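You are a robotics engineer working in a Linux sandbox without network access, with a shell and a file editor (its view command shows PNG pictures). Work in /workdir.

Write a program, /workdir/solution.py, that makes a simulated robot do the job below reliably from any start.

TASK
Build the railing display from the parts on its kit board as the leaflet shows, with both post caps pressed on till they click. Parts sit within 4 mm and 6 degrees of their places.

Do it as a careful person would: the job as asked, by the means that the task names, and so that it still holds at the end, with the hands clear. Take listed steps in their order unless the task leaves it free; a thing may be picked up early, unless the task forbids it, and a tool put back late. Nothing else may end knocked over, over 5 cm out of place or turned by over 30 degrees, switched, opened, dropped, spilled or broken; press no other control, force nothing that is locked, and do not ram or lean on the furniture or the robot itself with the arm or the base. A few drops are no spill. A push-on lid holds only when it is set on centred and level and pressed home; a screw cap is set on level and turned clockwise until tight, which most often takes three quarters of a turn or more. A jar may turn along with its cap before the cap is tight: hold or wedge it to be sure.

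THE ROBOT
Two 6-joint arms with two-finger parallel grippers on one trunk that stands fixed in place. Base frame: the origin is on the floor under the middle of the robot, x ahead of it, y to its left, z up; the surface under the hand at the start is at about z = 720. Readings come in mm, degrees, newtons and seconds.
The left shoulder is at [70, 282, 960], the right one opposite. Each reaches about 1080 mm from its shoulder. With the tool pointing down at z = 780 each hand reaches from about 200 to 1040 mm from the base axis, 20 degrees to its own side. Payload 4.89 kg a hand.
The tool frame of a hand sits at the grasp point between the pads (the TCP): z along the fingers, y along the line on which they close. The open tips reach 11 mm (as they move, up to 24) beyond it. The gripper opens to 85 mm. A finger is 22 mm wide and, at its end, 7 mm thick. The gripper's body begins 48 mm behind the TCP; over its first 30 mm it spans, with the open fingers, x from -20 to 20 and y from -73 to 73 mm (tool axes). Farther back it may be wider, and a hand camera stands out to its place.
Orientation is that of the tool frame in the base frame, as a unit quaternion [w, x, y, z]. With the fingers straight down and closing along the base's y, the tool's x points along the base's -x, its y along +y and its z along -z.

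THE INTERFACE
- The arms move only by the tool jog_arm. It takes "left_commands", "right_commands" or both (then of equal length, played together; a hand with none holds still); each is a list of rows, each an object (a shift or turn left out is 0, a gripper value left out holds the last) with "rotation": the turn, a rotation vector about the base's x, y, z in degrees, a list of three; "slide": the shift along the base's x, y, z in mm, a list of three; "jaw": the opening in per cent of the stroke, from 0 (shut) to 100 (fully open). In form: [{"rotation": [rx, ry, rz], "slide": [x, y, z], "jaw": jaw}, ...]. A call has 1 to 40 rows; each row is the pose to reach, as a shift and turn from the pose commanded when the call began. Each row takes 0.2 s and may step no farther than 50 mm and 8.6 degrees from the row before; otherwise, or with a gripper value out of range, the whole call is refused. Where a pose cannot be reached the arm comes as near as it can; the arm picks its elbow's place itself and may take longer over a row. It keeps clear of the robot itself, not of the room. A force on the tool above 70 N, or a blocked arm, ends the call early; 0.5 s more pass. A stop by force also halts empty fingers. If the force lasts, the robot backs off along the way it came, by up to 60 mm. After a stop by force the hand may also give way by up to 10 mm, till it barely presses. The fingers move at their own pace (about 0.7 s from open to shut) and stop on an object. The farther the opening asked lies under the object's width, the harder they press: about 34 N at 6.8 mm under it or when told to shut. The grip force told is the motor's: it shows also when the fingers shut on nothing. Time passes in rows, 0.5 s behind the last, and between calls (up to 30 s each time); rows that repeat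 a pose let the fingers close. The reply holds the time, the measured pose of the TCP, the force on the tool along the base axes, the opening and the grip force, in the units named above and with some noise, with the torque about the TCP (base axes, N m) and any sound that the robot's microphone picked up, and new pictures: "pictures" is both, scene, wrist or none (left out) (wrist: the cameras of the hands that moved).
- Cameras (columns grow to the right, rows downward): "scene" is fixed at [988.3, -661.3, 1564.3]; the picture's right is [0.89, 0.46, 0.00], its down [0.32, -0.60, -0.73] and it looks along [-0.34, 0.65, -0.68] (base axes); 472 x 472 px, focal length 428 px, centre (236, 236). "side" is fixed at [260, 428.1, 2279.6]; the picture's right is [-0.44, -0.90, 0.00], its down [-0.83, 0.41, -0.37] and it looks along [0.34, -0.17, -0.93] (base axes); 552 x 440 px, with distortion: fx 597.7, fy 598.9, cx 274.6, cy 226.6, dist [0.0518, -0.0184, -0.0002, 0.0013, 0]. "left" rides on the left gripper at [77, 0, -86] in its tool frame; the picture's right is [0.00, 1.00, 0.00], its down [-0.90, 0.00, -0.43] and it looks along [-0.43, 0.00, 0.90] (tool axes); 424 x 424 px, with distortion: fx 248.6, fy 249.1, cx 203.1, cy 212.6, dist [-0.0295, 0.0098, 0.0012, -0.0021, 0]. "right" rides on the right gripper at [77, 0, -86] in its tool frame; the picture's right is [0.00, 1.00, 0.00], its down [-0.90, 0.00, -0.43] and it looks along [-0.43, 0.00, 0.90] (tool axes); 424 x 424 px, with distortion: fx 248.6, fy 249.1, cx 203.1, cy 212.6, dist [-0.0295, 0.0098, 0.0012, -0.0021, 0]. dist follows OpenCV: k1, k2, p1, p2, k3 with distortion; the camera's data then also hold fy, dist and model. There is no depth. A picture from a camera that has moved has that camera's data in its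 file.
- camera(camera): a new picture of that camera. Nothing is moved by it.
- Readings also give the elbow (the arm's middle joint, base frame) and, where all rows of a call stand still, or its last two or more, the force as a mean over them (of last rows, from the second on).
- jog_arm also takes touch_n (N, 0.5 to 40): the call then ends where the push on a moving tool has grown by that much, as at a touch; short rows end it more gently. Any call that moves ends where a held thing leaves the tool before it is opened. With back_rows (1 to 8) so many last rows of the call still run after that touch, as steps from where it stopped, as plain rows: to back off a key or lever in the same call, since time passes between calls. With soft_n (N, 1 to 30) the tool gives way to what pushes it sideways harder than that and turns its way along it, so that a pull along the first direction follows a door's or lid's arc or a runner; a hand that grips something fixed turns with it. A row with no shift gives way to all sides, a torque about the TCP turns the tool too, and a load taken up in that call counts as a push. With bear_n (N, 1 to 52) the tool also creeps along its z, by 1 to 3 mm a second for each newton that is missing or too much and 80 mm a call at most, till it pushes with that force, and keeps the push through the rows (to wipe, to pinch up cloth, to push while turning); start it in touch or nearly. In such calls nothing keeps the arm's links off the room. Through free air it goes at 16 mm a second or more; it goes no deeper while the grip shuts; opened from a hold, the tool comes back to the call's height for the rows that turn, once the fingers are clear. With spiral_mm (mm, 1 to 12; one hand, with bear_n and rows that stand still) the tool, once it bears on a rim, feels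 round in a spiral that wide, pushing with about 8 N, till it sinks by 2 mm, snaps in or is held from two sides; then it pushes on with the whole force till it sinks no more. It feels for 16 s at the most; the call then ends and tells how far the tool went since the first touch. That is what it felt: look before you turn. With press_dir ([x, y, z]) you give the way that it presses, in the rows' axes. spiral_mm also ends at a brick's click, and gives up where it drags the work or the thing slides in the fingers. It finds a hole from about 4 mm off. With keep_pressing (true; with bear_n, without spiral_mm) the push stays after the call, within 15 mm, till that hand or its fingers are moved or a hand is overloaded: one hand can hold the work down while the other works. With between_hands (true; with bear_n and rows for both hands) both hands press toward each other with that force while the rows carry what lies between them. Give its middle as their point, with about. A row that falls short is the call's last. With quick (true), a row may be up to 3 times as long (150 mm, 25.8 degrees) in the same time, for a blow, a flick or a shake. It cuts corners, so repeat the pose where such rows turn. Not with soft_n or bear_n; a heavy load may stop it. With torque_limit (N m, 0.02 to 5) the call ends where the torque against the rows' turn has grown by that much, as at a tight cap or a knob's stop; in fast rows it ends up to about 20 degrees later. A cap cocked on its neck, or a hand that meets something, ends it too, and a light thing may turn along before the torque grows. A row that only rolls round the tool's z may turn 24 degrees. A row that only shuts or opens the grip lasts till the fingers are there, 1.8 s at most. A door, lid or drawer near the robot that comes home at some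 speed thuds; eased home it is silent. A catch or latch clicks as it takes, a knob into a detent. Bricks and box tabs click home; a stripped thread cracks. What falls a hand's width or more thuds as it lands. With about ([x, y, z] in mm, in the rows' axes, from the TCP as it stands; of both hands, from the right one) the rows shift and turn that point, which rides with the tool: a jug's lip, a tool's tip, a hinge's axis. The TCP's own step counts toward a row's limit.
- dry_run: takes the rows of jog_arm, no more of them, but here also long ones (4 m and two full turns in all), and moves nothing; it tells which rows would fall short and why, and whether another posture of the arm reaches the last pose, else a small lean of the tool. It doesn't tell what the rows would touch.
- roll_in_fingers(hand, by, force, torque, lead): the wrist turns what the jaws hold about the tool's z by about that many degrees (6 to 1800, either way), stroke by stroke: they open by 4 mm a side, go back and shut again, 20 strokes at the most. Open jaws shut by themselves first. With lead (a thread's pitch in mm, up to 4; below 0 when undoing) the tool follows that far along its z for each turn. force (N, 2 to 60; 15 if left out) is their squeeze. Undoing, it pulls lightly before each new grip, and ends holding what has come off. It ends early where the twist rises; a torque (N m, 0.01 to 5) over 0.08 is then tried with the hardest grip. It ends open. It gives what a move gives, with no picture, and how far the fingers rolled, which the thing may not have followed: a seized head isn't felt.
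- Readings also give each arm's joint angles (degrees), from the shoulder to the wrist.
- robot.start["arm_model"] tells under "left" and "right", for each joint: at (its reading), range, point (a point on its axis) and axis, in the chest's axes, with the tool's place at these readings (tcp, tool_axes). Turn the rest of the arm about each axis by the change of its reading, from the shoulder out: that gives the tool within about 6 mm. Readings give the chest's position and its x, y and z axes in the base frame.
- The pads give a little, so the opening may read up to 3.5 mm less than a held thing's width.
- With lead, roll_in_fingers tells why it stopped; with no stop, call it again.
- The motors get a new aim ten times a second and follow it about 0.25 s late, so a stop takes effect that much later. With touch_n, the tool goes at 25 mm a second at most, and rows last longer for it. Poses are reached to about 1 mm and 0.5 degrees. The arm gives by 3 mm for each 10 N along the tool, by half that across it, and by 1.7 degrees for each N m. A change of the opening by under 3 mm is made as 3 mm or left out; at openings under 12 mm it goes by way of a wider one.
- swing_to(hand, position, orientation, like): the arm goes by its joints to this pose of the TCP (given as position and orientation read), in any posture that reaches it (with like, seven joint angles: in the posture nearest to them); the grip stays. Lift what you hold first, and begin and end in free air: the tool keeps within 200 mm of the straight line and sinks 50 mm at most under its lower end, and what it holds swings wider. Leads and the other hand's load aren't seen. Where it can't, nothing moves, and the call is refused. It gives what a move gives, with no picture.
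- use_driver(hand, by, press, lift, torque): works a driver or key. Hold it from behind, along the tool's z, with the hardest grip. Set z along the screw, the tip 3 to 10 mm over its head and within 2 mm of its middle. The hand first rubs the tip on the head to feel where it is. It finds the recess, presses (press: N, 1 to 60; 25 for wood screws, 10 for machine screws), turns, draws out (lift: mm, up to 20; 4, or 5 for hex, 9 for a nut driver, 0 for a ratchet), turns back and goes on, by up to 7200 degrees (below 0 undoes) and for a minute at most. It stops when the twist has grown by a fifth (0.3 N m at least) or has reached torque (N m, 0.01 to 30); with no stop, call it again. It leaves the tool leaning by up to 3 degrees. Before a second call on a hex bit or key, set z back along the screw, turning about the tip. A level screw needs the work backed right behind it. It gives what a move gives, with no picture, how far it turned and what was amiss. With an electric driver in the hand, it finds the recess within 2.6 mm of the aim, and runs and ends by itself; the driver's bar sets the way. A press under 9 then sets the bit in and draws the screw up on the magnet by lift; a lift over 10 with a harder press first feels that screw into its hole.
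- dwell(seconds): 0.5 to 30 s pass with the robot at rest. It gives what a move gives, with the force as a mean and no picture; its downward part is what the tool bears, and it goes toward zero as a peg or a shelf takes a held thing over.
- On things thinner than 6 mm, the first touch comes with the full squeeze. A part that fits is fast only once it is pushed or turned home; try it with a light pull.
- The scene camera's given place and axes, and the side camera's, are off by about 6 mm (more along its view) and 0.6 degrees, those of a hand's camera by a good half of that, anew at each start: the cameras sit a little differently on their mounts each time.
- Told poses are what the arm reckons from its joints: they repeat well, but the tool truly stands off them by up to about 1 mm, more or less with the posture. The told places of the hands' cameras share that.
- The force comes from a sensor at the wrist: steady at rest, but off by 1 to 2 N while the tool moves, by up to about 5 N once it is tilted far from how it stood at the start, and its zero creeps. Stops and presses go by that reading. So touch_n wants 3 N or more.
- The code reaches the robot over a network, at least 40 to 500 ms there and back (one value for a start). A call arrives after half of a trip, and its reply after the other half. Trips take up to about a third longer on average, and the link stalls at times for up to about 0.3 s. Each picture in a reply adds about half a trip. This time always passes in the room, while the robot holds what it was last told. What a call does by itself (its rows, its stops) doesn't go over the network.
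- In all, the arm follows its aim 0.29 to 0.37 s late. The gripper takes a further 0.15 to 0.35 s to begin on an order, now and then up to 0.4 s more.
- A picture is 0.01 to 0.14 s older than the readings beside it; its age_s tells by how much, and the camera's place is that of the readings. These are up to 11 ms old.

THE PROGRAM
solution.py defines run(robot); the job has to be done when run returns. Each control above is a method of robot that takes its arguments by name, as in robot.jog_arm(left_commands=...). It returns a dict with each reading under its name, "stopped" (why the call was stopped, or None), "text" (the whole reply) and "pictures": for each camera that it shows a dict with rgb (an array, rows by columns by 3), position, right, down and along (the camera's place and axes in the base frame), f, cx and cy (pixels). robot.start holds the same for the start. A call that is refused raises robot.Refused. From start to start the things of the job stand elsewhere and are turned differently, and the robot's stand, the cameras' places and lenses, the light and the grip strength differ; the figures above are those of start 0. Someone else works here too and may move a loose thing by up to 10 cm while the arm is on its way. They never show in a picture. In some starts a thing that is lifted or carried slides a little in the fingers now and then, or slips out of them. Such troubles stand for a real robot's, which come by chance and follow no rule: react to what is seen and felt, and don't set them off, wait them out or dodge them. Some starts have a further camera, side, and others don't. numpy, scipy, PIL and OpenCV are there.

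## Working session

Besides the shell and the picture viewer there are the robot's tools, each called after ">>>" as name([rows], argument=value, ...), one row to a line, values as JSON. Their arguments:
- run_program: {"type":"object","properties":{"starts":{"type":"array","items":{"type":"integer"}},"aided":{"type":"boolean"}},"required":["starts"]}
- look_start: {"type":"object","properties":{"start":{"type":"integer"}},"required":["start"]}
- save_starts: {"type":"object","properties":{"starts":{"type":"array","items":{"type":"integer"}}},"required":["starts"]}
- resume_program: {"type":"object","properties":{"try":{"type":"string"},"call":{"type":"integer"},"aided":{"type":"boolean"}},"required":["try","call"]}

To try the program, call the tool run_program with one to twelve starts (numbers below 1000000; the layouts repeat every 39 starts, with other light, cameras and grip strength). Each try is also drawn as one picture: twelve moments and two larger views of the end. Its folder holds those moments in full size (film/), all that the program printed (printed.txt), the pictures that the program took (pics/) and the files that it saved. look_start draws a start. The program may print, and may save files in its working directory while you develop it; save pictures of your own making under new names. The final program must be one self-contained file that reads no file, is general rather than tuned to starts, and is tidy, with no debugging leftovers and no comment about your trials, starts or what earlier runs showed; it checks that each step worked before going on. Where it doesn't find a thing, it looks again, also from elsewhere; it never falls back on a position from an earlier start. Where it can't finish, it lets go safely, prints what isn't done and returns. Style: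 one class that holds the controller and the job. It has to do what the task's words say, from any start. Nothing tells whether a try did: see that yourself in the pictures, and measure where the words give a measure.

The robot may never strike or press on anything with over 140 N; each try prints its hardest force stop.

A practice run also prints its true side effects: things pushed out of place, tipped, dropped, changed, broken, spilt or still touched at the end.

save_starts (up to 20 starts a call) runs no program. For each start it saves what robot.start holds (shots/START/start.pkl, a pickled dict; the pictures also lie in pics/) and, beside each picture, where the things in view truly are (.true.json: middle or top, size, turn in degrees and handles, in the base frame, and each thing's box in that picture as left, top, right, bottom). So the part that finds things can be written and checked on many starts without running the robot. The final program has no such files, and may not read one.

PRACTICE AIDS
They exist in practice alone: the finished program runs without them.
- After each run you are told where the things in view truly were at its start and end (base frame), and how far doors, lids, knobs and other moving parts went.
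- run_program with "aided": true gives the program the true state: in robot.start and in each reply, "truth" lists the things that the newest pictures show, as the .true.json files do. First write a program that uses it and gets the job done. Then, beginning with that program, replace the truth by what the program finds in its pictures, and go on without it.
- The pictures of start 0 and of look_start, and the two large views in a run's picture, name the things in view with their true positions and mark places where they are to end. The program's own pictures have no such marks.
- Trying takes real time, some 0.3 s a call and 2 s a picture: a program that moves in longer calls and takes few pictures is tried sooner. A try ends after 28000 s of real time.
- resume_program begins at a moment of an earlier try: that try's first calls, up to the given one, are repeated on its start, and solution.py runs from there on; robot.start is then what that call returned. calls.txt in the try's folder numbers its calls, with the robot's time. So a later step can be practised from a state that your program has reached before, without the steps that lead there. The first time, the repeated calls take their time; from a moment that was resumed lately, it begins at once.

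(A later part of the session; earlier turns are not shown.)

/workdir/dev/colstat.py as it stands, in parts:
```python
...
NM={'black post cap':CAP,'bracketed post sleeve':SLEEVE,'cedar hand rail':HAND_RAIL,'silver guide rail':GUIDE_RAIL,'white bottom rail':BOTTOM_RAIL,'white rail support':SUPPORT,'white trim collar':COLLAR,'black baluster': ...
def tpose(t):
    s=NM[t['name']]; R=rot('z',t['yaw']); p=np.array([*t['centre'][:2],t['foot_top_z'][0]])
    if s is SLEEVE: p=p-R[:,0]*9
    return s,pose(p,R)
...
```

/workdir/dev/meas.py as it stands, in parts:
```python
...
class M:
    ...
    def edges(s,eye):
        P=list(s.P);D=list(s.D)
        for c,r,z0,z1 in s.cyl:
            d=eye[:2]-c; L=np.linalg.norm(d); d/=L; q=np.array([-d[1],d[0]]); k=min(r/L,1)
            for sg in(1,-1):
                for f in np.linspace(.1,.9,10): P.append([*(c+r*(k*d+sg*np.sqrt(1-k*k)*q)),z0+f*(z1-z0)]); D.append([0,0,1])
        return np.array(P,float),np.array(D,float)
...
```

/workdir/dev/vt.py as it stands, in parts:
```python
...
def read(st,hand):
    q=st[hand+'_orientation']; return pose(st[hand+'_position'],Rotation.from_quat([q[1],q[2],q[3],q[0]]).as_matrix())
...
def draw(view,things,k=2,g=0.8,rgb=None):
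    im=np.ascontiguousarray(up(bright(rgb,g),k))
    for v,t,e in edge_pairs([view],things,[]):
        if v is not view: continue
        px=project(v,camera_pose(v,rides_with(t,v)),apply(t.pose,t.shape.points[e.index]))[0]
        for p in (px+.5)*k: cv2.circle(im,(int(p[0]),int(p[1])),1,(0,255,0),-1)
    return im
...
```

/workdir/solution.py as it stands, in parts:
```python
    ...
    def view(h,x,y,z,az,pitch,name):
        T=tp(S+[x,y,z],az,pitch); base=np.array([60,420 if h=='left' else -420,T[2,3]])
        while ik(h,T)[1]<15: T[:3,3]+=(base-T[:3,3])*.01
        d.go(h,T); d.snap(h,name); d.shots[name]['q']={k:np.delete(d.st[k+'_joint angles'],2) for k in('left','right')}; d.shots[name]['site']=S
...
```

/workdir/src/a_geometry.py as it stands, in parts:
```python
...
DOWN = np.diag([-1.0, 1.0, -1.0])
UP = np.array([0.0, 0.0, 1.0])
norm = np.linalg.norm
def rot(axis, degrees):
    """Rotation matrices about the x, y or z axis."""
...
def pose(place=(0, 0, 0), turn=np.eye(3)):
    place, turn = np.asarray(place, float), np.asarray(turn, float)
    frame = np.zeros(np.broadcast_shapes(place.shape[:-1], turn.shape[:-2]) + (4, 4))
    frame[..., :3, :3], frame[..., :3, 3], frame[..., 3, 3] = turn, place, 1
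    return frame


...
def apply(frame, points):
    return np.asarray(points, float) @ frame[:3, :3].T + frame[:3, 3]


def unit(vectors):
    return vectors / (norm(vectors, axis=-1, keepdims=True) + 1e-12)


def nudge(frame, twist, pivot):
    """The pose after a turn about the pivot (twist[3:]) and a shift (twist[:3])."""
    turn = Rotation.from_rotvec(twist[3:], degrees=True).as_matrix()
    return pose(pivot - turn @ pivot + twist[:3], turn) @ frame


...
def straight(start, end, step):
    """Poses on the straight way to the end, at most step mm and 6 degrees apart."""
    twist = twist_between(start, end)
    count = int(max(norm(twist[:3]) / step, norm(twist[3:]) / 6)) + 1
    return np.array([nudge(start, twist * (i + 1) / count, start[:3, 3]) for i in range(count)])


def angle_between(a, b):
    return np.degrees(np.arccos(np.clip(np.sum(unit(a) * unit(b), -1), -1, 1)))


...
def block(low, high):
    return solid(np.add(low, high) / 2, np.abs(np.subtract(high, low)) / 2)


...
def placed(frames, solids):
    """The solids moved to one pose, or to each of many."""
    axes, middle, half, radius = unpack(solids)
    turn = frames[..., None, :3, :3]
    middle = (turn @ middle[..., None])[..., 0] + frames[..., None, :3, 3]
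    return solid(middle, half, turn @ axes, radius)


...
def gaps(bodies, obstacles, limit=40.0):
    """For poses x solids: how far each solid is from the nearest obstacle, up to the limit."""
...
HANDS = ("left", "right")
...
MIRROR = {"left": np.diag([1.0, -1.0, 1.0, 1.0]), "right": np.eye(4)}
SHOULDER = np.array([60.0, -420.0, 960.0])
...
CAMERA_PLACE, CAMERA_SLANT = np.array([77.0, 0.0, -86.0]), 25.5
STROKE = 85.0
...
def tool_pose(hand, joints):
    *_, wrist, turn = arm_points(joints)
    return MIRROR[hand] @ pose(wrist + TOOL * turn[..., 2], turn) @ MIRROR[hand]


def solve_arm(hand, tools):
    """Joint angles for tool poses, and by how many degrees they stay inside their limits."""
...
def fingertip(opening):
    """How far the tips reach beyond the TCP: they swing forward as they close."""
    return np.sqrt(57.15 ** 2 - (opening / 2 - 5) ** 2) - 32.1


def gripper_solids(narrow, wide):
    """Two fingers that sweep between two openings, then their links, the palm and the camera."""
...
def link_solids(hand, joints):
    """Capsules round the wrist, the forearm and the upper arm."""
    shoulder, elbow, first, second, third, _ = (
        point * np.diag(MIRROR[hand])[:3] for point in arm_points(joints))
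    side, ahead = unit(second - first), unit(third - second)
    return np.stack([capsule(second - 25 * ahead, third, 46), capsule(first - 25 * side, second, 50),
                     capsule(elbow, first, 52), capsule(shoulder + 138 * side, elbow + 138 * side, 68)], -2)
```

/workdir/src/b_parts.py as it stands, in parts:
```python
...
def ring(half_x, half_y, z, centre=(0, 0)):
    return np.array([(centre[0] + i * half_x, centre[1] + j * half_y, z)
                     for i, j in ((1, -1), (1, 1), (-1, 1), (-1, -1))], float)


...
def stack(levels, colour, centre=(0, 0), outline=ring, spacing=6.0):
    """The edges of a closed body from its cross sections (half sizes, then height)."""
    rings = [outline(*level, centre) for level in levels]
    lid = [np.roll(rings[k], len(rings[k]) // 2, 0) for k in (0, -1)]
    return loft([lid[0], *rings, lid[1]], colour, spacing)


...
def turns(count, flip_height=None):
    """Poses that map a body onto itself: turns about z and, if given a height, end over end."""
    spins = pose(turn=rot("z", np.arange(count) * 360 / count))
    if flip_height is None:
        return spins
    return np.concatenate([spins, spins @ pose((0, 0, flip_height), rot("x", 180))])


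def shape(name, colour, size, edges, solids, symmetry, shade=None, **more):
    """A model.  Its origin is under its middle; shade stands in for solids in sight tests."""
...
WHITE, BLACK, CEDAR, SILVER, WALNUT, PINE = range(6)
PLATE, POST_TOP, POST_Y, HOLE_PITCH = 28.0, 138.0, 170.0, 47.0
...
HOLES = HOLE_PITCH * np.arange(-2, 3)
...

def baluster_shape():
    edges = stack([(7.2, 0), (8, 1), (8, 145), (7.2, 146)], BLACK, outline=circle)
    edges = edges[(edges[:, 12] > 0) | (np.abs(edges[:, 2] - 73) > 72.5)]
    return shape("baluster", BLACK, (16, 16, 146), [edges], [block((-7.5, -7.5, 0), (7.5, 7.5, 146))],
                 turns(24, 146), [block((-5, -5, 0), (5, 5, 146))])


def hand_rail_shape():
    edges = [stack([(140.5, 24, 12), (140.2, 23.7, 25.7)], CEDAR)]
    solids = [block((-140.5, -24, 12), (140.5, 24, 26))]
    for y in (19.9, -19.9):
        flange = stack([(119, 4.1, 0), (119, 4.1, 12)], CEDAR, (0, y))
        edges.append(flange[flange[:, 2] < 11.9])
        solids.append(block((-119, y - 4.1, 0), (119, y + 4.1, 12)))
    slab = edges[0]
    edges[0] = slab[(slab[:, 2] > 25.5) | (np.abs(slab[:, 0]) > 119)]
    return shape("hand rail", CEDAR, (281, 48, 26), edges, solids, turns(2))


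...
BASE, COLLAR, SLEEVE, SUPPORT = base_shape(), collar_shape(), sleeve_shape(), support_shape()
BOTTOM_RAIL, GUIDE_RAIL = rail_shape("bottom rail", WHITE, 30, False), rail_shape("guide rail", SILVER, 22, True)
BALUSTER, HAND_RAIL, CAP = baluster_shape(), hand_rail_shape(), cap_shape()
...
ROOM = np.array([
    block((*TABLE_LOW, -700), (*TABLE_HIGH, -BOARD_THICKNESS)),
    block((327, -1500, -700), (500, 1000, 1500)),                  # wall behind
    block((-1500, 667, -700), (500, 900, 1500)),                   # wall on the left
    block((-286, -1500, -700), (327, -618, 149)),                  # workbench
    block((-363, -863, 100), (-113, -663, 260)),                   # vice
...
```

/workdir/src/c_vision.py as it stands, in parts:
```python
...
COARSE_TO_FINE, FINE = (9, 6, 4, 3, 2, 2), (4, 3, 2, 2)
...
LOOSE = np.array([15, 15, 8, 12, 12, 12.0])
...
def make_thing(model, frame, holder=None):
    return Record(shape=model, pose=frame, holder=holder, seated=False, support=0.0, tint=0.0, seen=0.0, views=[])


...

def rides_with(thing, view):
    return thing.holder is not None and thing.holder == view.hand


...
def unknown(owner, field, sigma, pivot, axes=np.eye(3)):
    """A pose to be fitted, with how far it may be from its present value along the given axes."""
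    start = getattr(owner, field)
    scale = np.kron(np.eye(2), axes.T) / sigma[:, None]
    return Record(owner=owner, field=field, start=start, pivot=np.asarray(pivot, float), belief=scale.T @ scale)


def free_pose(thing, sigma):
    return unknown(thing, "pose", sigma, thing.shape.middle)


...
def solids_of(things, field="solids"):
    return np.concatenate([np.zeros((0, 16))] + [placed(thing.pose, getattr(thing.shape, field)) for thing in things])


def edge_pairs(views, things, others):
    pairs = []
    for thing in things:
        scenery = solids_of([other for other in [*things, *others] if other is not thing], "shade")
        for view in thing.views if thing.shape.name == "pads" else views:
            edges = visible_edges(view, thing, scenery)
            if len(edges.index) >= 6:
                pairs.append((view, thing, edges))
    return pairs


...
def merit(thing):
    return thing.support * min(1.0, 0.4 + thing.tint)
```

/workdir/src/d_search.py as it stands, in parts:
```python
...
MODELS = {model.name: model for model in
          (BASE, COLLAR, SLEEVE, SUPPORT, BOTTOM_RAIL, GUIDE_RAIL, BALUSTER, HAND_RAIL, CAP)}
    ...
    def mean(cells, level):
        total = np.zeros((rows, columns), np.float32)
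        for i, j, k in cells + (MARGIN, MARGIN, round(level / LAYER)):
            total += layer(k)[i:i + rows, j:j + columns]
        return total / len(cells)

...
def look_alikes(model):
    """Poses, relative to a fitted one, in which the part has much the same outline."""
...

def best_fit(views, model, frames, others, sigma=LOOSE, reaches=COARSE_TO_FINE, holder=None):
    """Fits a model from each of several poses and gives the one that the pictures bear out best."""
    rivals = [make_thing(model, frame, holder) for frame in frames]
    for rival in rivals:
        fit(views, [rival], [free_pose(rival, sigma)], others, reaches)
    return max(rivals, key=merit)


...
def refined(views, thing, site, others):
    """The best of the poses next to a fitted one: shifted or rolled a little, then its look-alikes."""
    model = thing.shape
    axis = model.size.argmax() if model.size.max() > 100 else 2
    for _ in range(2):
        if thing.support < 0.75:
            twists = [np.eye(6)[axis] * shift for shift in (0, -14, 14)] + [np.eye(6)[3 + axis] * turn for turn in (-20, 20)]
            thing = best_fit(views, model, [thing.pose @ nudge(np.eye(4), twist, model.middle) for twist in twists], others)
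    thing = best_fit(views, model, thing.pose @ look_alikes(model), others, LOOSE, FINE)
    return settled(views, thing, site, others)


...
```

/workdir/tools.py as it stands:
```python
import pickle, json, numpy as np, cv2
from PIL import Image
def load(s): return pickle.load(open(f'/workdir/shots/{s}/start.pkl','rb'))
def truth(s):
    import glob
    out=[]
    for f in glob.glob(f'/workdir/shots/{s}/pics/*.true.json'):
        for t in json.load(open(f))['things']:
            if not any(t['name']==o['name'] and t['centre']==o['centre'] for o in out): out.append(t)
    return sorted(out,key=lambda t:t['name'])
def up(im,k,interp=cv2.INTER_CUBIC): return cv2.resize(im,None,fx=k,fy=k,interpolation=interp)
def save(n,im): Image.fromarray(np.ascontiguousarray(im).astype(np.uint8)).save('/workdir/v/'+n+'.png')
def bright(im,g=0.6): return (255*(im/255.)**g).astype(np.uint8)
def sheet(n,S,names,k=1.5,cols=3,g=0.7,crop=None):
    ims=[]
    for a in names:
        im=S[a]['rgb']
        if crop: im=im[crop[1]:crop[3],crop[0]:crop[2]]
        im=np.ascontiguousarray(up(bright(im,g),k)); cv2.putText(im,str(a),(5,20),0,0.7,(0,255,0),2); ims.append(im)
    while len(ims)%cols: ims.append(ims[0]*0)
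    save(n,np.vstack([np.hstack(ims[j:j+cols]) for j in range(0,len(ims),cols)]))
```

View /workdir/v/t.png

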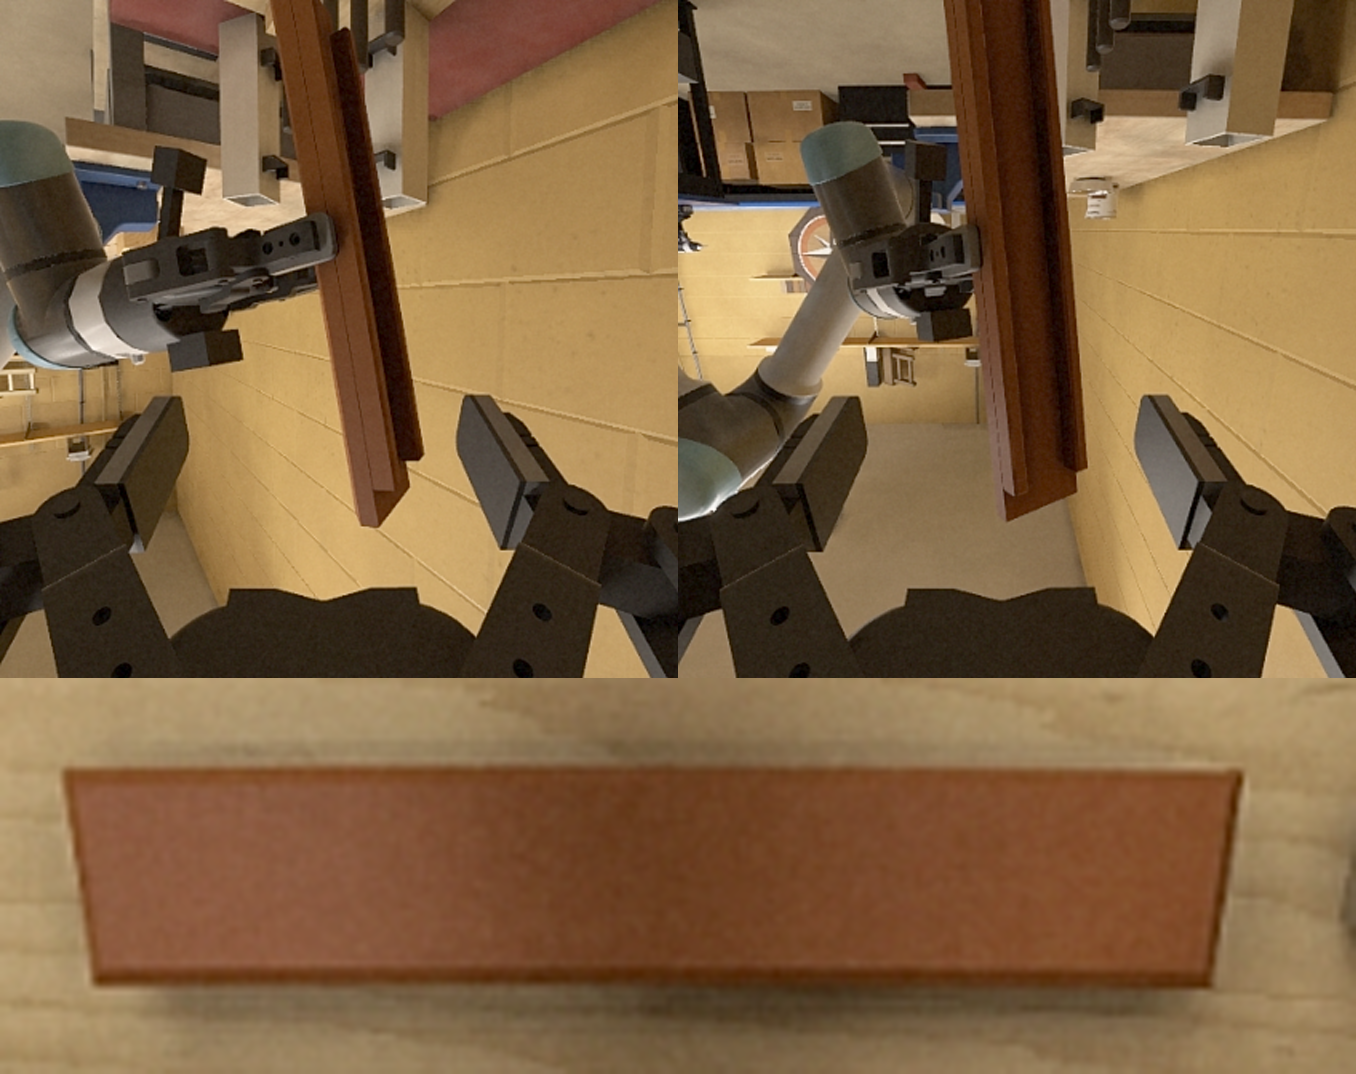

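```bash
cd /workdir; python - <<'EOF'
p='/workdir/src/b_parts.py'; s=open(p).read()
s=s.replace("[stack([(140.5, 24, 12), (140.2, 23.7, 25.7)], CEDAR)]","[stack([(140.5, 24, 12), (140.5, 24, 23), (137.5, 21, 26)], CEDAR)]")
s=s.replace("    edges[0] = slab[(slab[:, 2] > 25.5) | (np.abs(slab[:, 0]) > 119)]","    slab[:, 12] = slab[:, 2] > 24\n    edges[0] = slab[(slab[:, 2] > 22) | (np.abs(slab[:, 0]) > 119)]")
s=s.replace('return shape("hand rail", CEDAR, (281, 48, 26), edges, solids, turns(2))','''shade = [block((-140.5, -24, 12), (140.5, 24, 23)), *solids[1:]]
    return shape("hand rail", CEDAR, (281, 48, 26), edges, solids, turns(2), shade)''')
open(p,'w').write(s)
p='/workdir/src/c_vision.py'; s=open(p).read()
s=s.replace('''def free_pose(thing, sigma):
    return unknown(thing, "pose", sigma, thing.shape.middle)
''','''def free_pose(thing, sigma, axes=np.eye(3)):
    item = unknown(thing, "pose", sigma, thing.shape.middle, axes)
    if thing.shape in (SUPPORT, BALUSTER):
        item.belief[3:, 3:] += 100 * np.outer(thing.pose[:3, 2], thing.pose[:3, 2])
    return item
''').replace("thing.shape in (SUPPORT, BALUSTER)","thing.shape.name in (\"support\", \"baluster\")")
s=s.replace("    return thing.holder is not None and thing.holder == view.hand","    return thing.shape.name == \"pads\"").replace("def rides_with(thing, view):","def on_hand(thing):").replace("rides_with(thing, view)","on_hand(thing)")
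s=s.replace("for view in thing.views if thing.shape.name == \"pads\" else views:","for view in thing.views if on_hand(thing) else views:")
s+='''

def evidence(thing):
    """Like merit, but it grows with the length of the edges that were found."""
    return (merit(thing) - 0.35) * thing.seen
'''
open(p,'w').write(s)
p='/workdir/src/d_search.py'; s=open(p).read()
s=s.replace("def best_fit(views, model, frames, others, sigma=LOOSE, reaches=COARSE_TO_FINE, holder=None):","def best_fit(views, model, frames, others, sigma=LOOSE, reaches=COARSE_TO_FINE, key=merit):")
s=s.replace("make_thing(model, frame, holder) for","make_thing(model, frame) for").replace("    return max(rivals, key=merit)\n","    return max(rivals, key=key)\n")
s=s.replace("thing.pose @ look_alikes(model), others, LOOSE, FINE)","thing.pose @ look_alikes(model), others, LOOSE, FINE, evidence)")
open(p,'w').write(s)
p='/workdir/dev/vt.py'; s=open(p).read()
s=s.replace("rides_with(t,v)","on_hand(t)"); open(p,'w').write(s)
EOF
cat > src/e_plan.py <<'EOF'
from d_search import *  # BUILD


# ---------------------------------------------------------------------------- planning

# The room that fingers, finger links, palm, camera, wrist and arm links must have.
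CLOSE_MARGINS = np.array([1.8] * 2 + [3] * 4 + [4, 4, 6, 6, 8] + [12] * 4)
TRAVEL_MARGINS = np.array([14] * 11 + [18] * 4)
BACK_OFF, FINGER_PLAY = 70.0, 12.0

# Where the pads may lie on a part: the half length and the height range of the pinched faces,
# then the places along them and up them at which the pads are tried.
GRIP_FACES = {
    "collar": (37, (0, 18), (-27, -14, 0, 14, 27), (10, 14, 17)),
    "sleeve": (28, (0, 220), (-14, 0, 14), (14, 80, 110, 140, 200, 208)),
    "support": (3, (0, 45), (-4, 0, 4), (10, 16, 22, 29, 35)),
    "bottom rail": (140, (0, 30), (-70, -35, 0, 35, 70), (15, 20)),
    "guide rail": (140, (0, 22), (-70, -35, 0, 35, 70), (13, 17)),
    "baluster": (3, (0, 146), (-4, 0, 4), (2, 5, 8, 30, 73, 116, 138, 141, 144)),
    "hand rail": (119, (0, 23), (-70, -35, 0, 35, 70), (13, 17)),
    "cap": (30, (10, 20.5), (-14, 0, 14), (12, 15, 18))}


def jaw_widths(model):
    """A part's width between the pads, and the opening with which the fingers pass it."""
    return model.size[1], min(model.size[1] + FINGER_PLAY, STROKE)


@lru_cache(maxsize=None)
def grasps_of(name):
    """Poses of the tool in a part's axes, each with its cost and the middle and spread of its contact."""
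    model = MODELS[name]
    half, (low, high), alongs, heights = GRIP_FACES[name]
    tip = fingertip(model.size[1])
    pad = np.array([(x, 0, tip - z) for x in range(-10, 11, 2) for z in range(1, 37, 2)], float)
    rows = []
    for along, height, pitch, roll in product(alongs, heights, range(0, 360, 15), (0, 180)):
        frame = pose((along, 0, height), rot("y", pitch) @ DOWN @ rot("z", roll)) @ pose((0, 0, 9 - tip))
        contact = apply(frame, pad)
        contact = contact[(np.abs(contact[:, 0]) < half) & (contact[:, 2] > low) & (contact[:, 2] < high)]
        if len(contact) >= (14 if half < 5 else 28):
            spread = np.sqrt(contact.var(0).sum())
            for side in pose(turn=rot("z", [0, 90] if model is SLEEVE else [0])):
                rows.append((side @ frame, apply(side, contact.mean(0)), spread, 8 / spread + abs(along) / (2 * half + 30)))
    frames, contacts, spreads, costs = map(np.array, zip(*rows))
    gripper = gripper_solids(*jaw_widths(model))
    gripper[:2, 13] -= 0.6
    margins = np.r_[0, 0, CLOSE_MARGINS[2:11]]
    fits = np.all([(gaps(placed(frames @ pose((0, 0, -back)), gripper), model.solids) > margins).all(1)
                   for back in (0, 20, 45)], 0)
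    return Record(frames=frames[fits], contacts=contacts[fits], spreads=spreads[fits], costs=costs[fits])


def some(grasps, chosen):
    return Record(**{name: values[chosen] for name, values in vars(grasps).items()})


def clearance(hand, tools, gripper, obstacles, margins):
    """By how much the arm keeps its margins at each pose of the tool."""
    bodies = np.concatenate([placed(tools, gripper), link_solids(hand, solve_arm(hand, tools)[0])], 1)
    return (gaps(bodies, obstacles, margins.max() + 8) - margins).min(1)


def grasp_costs(hand, model, grasps, way, obstacles):
    """The cost of each grasp for moving a part along a way; the fingers shut or open at its first pose."""
    narrow, wide = jaw_widths(model)
    stops = [way[0], *(frame for start, end in zip(way, way[1:]) for frame in straight(start, end, 35))]
    tools = np.array([frame @ grasps.frames for frame in stops]
                     + [way[0] @ grasps.frames @ pose((0, 0, -back)) for back in (0.3 * BACK_OFF, BACK_OFF)])
    grippers = ([gripper_solids(narrow, wide)] + [gripper_solids(narrow, narrow)] * (len(stops) - 1)
                + [gripper_solids(wide, wide)] * 2)
    joints, room = solve_arm(hand, tools)
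    room = np.where(np.ptp(joints, axis=0).max(-1) < 100, room.min(0), -1)
    spare = np.where(room > 0, 8.0, -1.0)
    for frames, gripper in zip(tools, grippers):
        alive = spare > 0
        if alive.any():
            spare[alive] = np.minimum(spare[alive], clearance(hand, frames[alive], gripper, obstacles, CLOSE_MARGINS))
    sag = np.cross((model.middle - grasps.contacts), way[0][2, :3])
    strain = np.abs(np.sum(sag * grasps.frames[:, :3, 1], 1)) * model.size.max() / (2500 * grasps.spreads)
    costs = strain + 2 / (1.5 + np.maximum(spare, 0)) + 3 / (2 + np.maximum(room, 0)) + 0.4 * (1 + tools[0, :, 2, 2])
    return np.where(spare > 0, costs, np.inf)


def best_ways(hand, model, grasps, ways, obstacles):
    """For each grasp the cost of the best of several ways, and which way that is.

    A way is a pair of its own cost and its poses.
    """
    costs = np.array([extra + grasp_costs(hand, model, grasps, way, obstacles) for extra, way in ways])
    return costs.min(0), costs.argmin(0)


def lifting_ways(model, frame):
    """The way straight up from a pose, in each of the part's equal turns about its own axis."""
    return [(0.0, np.array([frame @ twin, pose(45 * UP) @ frame @ twin])) for twin in model.symmetry if twin[2, 2] > 0]


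def joint_path(hand, start, end, step=25.0):
    """Joint angles on the straight way between two postures, about step mm of the tool apart."""
    coarse = tool_pose(hand, np.linspace(start, end, 9))
    length = norm(np.diff(coarse[:, :3, 3], axis=0), axis=1).sum() + 2.0 * np.abs(end - start)[3:].max()
    return np.linspace(start, end, int(length / step) + 2)


def eased_rows(hand, start, end):
    """Tool poses between two postures, slow at both ends and within the limits of a row."""
    for count in range(2, 400):
        share = np.linspace(0, 1, count + 1)
        tools = tool_pose(hand, start + np.outer(share - 0.11 * np.sin(2 * np.pi * share), end - start))
        turn = Rotation.from_matrix(tools[1:, :3, :3] @ np.swapaxes(tools[:-1, :3, :3], 1, 2)).magnitude()
        if norm(np.diff(tools[:, :3, 3], axis=0), axis=1).max() < 42 and np.degrees(turn.max()) < 7.6:
            break
    return tools[1:]


def detours(hand, joints):
    """Postures above a posture, and drawn back toward the shoulder, through which a way may lead."""
    tool = tool_pose(hand, joints)
    home = unit((np.diag(MIRROR[hand])[:3] * SHOULDER - tool[:3, 3]) * (1, 1, 0))
    shifts = [up * UP + back * home for up, back in product((0, 70, 150, 260), (0, 90, 200))][1:]
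    postures, room = solve_arm(hand, np.array([pose(shift) @ tool for shift in shifts] + [tool @ pose((0, 0, -90))]))
    return list(postures[room > 0])


def plan_travel(hand, start, end, gripper, obstacles):
    """Postures that lead clear of all obstacles from start to end, or None.

    The gripper's solids may be followed by those of its load.  Next to both ends, where the
    arm may have less room, the room only has to grow.
    """
    margins = np.r_[TRAVEL_MARGINS[:11], np.full(len(gripper) - 11, 12), TRAVEL_MARGINS[11:]]

    def room_at(joints):
        tools = tool_pose(hand, joints)
        bodies = np.concatenate([placed(tools, gripper), link_solids(hand, joints)], 1)
        return tools[:, :3, 3], gaps(bodies, obstacles, margins.max())

    ends, end_room = room_at(np.array([start, end]))

    @lru_cache(maxsize=None)
    def length(i, j):
        places, room = room_at(joint_path(hand, nodes[i], nodes[j], 12))
        needed = (end_room[:, None] - 1 + 0.12 * norm(places - ends[:, None], axis=2)[..., None]).min(0)
        return len(places) + 6 if (room >= np.minimum(needed, margins) - 1e-6).all() else np.inf

    first, last = [start, *detours(hand, start)], [end, *detours(hand, end)]
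    nodes = first + last
    routes = [(0, i, j, len(first)) for i, j in product(range(len(first)), range(len(first), len(nodes)))]
    for attempt in range(2):
        routes = [list(dict.fromkeys(route)) for route in routes]
        routes.sort(key=lambda route: sum(np.abs(nodes[i] - nodes[j]).max() + 15 for i, j in zip(route, route[1:])))
        for route in routes:
            if all(length(i, j) < np.inf for i, j in sorted(zip(route, route[1:]), key=lambda leg: leg[0] != 0)):
                return [nodes[i] for i in route]
        free = [[i for i in group if length(*sorted((group[0], i))) < np.inf][:5]
                for group in (range(len(first)), range(len(first), len(first) + len(last)))]
        middles = [(start + end) / 2 * (1, 0, 0, 0, 0, 1) + (swing, lift, elbow, lift + elbow, 90, 0)
                   for swing in (0, -20) for lift, elbow in ((5, 80), (-15, 95), (15, 55))]
        routes = [(0, i, len(nodes) + k, j, len(first)) for i, j in product(*free) for k in range(len(middles))]
        nodes = nodes + middles
    return None


def viewpoints(target, distances):
    """Tool poses whose camera has the target well in view, with the cameras' places."""
    turn = np.array([rot("z", heading) @ rot("y", -pitch) @ DOWN
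                     for heading in range(0, 360, 15) for pitch in range(-90, 61, 15)])
    ray = turn @ rot("y", 11 - CAMERA_SLANT)[:, 2]
    eyes = np.concatenate([target - distance * ray for distance in distances])
    turn = np.tile(turn, (len(distances), 1, 1))
    return pose(eyes - turn @ CAMERA_PLACE, turn), eyes


# ---------------------------------------------------------------------------- the leaflet


def leaflet():
    """The steps in their order.

    Each has the part's place in site axes, ways to it from the last pose backward (as forward
    shift, rise and turn), and points on earlier parts that it has to meet.
    """
    steps = []

    def add(model, place, turn, ways, meets=(), push=5.0):
        goal = pose(place, rot("z", turn))
        steps.append(Record(shape=model, goal=goal, ways=ways, meets=meets, push=push, thing=None))
        return steps[-1]

    sides = (POST_Y, -POST_Y)
    for y in sides:
        add(COLLAR, (0, y, PLATE), 0, [[(0, 0, 0), (0, 120, 0)]])
    sleeves = [add(SLEEVE, (0, y, PLATE), -90 * np.sign(y), [[(0, 0, 0), (0, 118, 0)]], push=9.0) for y in sides]
    add(SUPPORT, (0, 0, PLATE), 0, [[(0, 0, 0), (0, 24, 0)]])
    rails = []
    for model, z in ((BOTTOM_RAIL, 73), (GUIDE_RAIL, 203)):
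        swings = [[(0, 0, 0), (0, 22, 0), (0, 22, turn), (-110, 35, turn)] for turn in (24, -24)]
        rails.append(add(model, (0, 0, z), 90, swings, [(sleeve, (37, 0, z - PLATE), 1) for sleeve in sleeves]))
    for y in HOLES[::-1]:
        add(BALUSTER, (0, y, 79), 0, [[(0, 18, 0), (0, 153, 0)]], [(rail, (y, 0, 22), 1) for rail in rails], 4.0)
    add(HAND_RAIL, (0, 0, 213), 90, [[(0, 0, 0), (0, 31, 0)]],
        [(sleeve, (28, 0, 215), (0, 1, 0)) for sleeve in sleeves] + [(rails[1], (x, 0, 22), (1, 0, 1)) for x in (119, -119)])
    for y, sleeve in zip(sides, sleeves):
        add(CAP, (0, y, 238), 0, [[(0, 0, 0), (0, 20, 0)]], [(sleeve, corner, 1) for corner in ring(25, 25, 220)])
    return steps


def seat(step, site):
    """Where a step's part belongs, given where the parts that it meets have come to sit."""
    goal = site @ step.goal
    slopes, misses = [np.diag([0.01] * 3 + [0.05] * 3)], [np.zeros(6)]
    for earlier, point, weight in step.meets:
        planned = apply(site @ earlier.goal, point)
        weight = np.broadcast_to(weight, 3)
        slopes.append(weight[:, None] * np.c_[np.eye(3), np.radians(np.cross(planned - goal[:3, 3], np.eye(3)))])
        misses.append(weight * (apply(earlier.thing.pose, point) - planned))
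    return nudge(goal, np.linalg.lstsq(np.vstack(slopes), np.concatenate(misses), rcond=None)[0], goal[:3, 3])


def way_poses(goal, site, way):
    return np.array([nudge(goal, np.r_[site[:3, 0] * ahead + goal[:3, 2] * rise, turn * UP], goal[:3, 3])
                     for ahead, rise, turn in way])


def nearest_twin(model, frame, goal):
    """Of the poses that are the same for a symmetric part, the one that is turned least from the goal."""
    twins = frame @ model.symmetry
    return twins[np.einsum("nij,ij->n", twins[:, :3, :3], goal[:3, :3]).argmax()]
EOF
cat > dev/pt.py <<'EOF'
from vt import *
from e_plan import *
def truth_things(i):
    T=truth(i); site=tsite(T); out=[make_thing(BASE,site)]
    for t in T:
        if t['name'] not in NM: continue
        m,P=tpose(t); c=np.array(t['centre'])
        if t['tilt']>2:
            if m is SLEEVE and t['tilt']<60: R=rot('x',t['tilt'])@rot('z',t['yaw'])
            elif t['tilt']>60: R=rot('z',t['yaw'])@rot('x',90)
            else: R=P[:3,:3]
            P=pose(c-R@(m.middle+([9,0,0] if m is SLEEVE else 0))+(UP*3 if t['tilt']<20 else 0),R)
        out.append(make_thing(m,P))
    return site,out
if __name__=='__main__':
  for n in GRIP_FACES: t0=time.time(); print(n,len(grasps_of(n).costs),'%.1f'%(time.time()-t0),end='; ')
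  print()
  for i in map(int,sys.argv[1:]):
    site,things=truth_things(i); line='%d (%d,%d) '%(i,*site[:2,3]); t0=time.time()
    for step in leaflet():
        m=step.shape; G=grasps_of(m.name); goal=site@step.goal; best=(np.inf,); th=None; anyp=''
        for t in things:
            if t.shape is not m or t.seated: continue
            obst=np.concatenate([placed(site,ROOM),solids_of([o for o in things if o is not t])]); th=th or t
            for h in HANDS:
                put=best_ways(h,m,G,[(0 if s[2,2]>0 else 2,way_poses(goal,site,w)@s) for w in step.ways for s in m.symmetry],obst)
                get=best_ways(h,m,G,lifting_ways(m,t.pose),obst)
                c=put[0]+get[0]+G.costs; k=c.argmin()
                anyp+=h[0]*int(np.isfinite(get[0]).any())+h[0].upper()*int(np.isfinite(put[0]).any())+' '
                if c[k]<best[0]: best=(c[k],h,t,G.frames[k])
        if best[0]<np.inf: th=best[2]; line+='%s:%s%.1f/%d '%(m.name[:3],best[1][0],best[0],angle_between(best[3][:3,2],-UP))
        else: line+='%s:NONE[%s] '%(m.name[:3],anyp)
        if th is None: th=make_thing(m,goal); things.append(th)
        th.pose=goal; th.seated=True
    print(line,'%.0fs'%(time.time()-t0),flush=True)
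EOF
python dev/pt.py 0 1 2
```

```text
collar 540 0.1; sleeve 600 0.2; support 720 0.1; bottom rail 242 0.0; guide rail 262 0.0; baluster 996 0.1; hand rail 242 0.0; cap 372 0.0; 
0 (813,183) col:l3.1/30 col:l3.1/30 sle:l2.4/60 sle:r1.4/15 sup:l1.5/15 bot:l1.5/0 gui:l1.7/0 bal:l2.9/0 bal:l3.0/15 bal:l3.1/15 bal:l3.2/30 bal:r3.2/30 han:l1.7/0 cap:l2.7/0 cap:l2.8/15  27s
1 (863,233) col:l3.1/30 col:l3.3/30 sle:l1.7/45 sle:r1.8/45 sup:l5.0/119 bot:l1.5/0 gui:l1.7/0 bal:l3.0/15 bal:l3.0/15 bal:l3.1/15 bal:l3.2/30 bal:l3.3/30 han:l1.8/0 cap:l2.8/0 cap:l2.8/15  24s
2 (813,183) col:l3.0/30 col:l3.1/30 sle:l1.7/45 sle:r2.6/75 sup:l1.5/15 bot:l1.5/0 gui:l1.7/0 bal:l2.9/0 bal:l3.0/15 bal:l3.1/15 bal:l3.2/30 bal:r3.2/30 han:l1.7/0 cap:l2.7/0 cap:l2.8/15  29s
```

```bash
cd /workdir; export OMP_NUM_THREADS=1 OPENBLAS_NUM_THREADS=1; (python dev/pt.py $(seq 3 20) > /tmp/a.txt 2>&1 &  python dev/pt.py $(seq 21 38) > /tmp/b.txt 2>&1; wait); cat /tmp/a.txt /tmp/b.txt | python -c "
import sys,re
for l in sys.stdin:
    if not l[0].isdigit(): continue
    w=re.findall(r'\w+:(?:NONE\[.*?\]|\S+)',l)
    print(' '.join(l.split()[:2]),' '.join(x for x in w if 'NONE' in x or x.startswith('sle') or x[4]=='r' or float(x[5:].split('/')[0])>3.7))
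"
```

```text
3 (863,183) sle:l1.8/45 sle:r2.1/60 bal:r3.3/30 cap:NONE[L R ]
4 (863,283) sle:l1.6/30 sle:NONE[lL rR ]
5 (813,233) sle:l1.5/30 sle:r1.5/30
6 (813,183) sle:l1.4/30 sle:r1.5/30 bal:r3.2/30
7 (813,183) sle:NONE[lL r L r ] sle:r1.8/30 bal:r3.2/30
8 (863,183) sle:l1.9/60 sle:NONE[L R ] bal:r3.3/30
9 (813,183) sle:l1.7/45 sle:r1.4/30 bal:r3.2/30
10 (863,183) sle:l1.7/45 sle:NONE[L R ] bal:r3.3/30
11 (813,183) sle:l1.7/45 sle:r1.4/30 sup:l4.9/119 bal:r3.2/30
12 (863,283) sle:l1.6/45 sle:l1.6/45
13 (813,183) sle:l1.7/45 sle:r1.4/15 bal:r3.2/30
14 (863,183) sle:NONE[L r L r ] sle:NONE[L rR ] bal:r3.3/30
15 (863,183) sle:l1.9/60 sle:NONE[lL rR ] bal:r3.3/30
16 (813,183) sle:l1.6/30 sle:r1.4/30 bal:r3.2/30
17 (813,183) sle:l1.5/30 sle:r1.5/30 bal:r3.2/30
18 (813,183) col:NONE[lL R ] sle:l1.9/60 sle:r1.4/15 bal:r3.2/30
19 (813,183) sle:NONE[L  L r ] sle:r3.3/15 bal:r3.2/30
20 (913,233) sle:l1.4/15 sle:l2.3/60
21 (813,183) sle:l1.6/30 sle:r1.4/30 bal:r3.2/30
22 (813,183) sle:l1.5/30 sle:r1.4/30 bal:r3.2/30
23 (813,233) col:NONE[lL R ] sle:l1.9/45 sle:r1.5/30
24 (863,183) col:NONE[lL R ] sle:l1.7/30 sle:NONE[lL rR ] bal:r3.3/30
25 (813,233) sle:l2.7/60 sle:r1.7/45
26 (813,183) sle:NONE[L r lL r ] sle:r1.4/30 bal:r3.2/30
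27 (863,183) sle:l2.0/60 sle:r1.5/30 bal:r3.3/30
28 (863,183) sle:l1.6/45 sle:r1.5/30 bal:r3.3/30
29 (813,183) sle:l1.6/30 sle:r1.5/30 bal:r3.2/30
30 (813,283) col:NONE[lL R ] sle:l1.4/30 sle:r1.6/45
31 (813,183) sle:l1.5/30 sle:r1.7/30 sup:l4.9/119 bal:r3.2/30
32 (813,183) sle:l1.6/45 sle:r1.8/45 bal:r3.2/30
33 (813,283) sle:l1.4/30 sle:r1.5/30 han:NONE[L R ]
34 (813,233) sle:l1.3/0 sle:r1.5/30
35 (813,183) sle:l1.7/45 sle:r1.4/30 bal:r3.2/30
36 (863,183) sle:l1.7/30 sle:r1.5/30 bal:r3.3/30
37 (813,183) sle:NONE[L r L r ] sle:NONE[L rR ] bot:NONE[L  ] bal:r3.2/30
38 (813,183) col:NONE[lL R ] sle:l1.6/45 sle:NONE[L rR ] bal:r3.2/30
```

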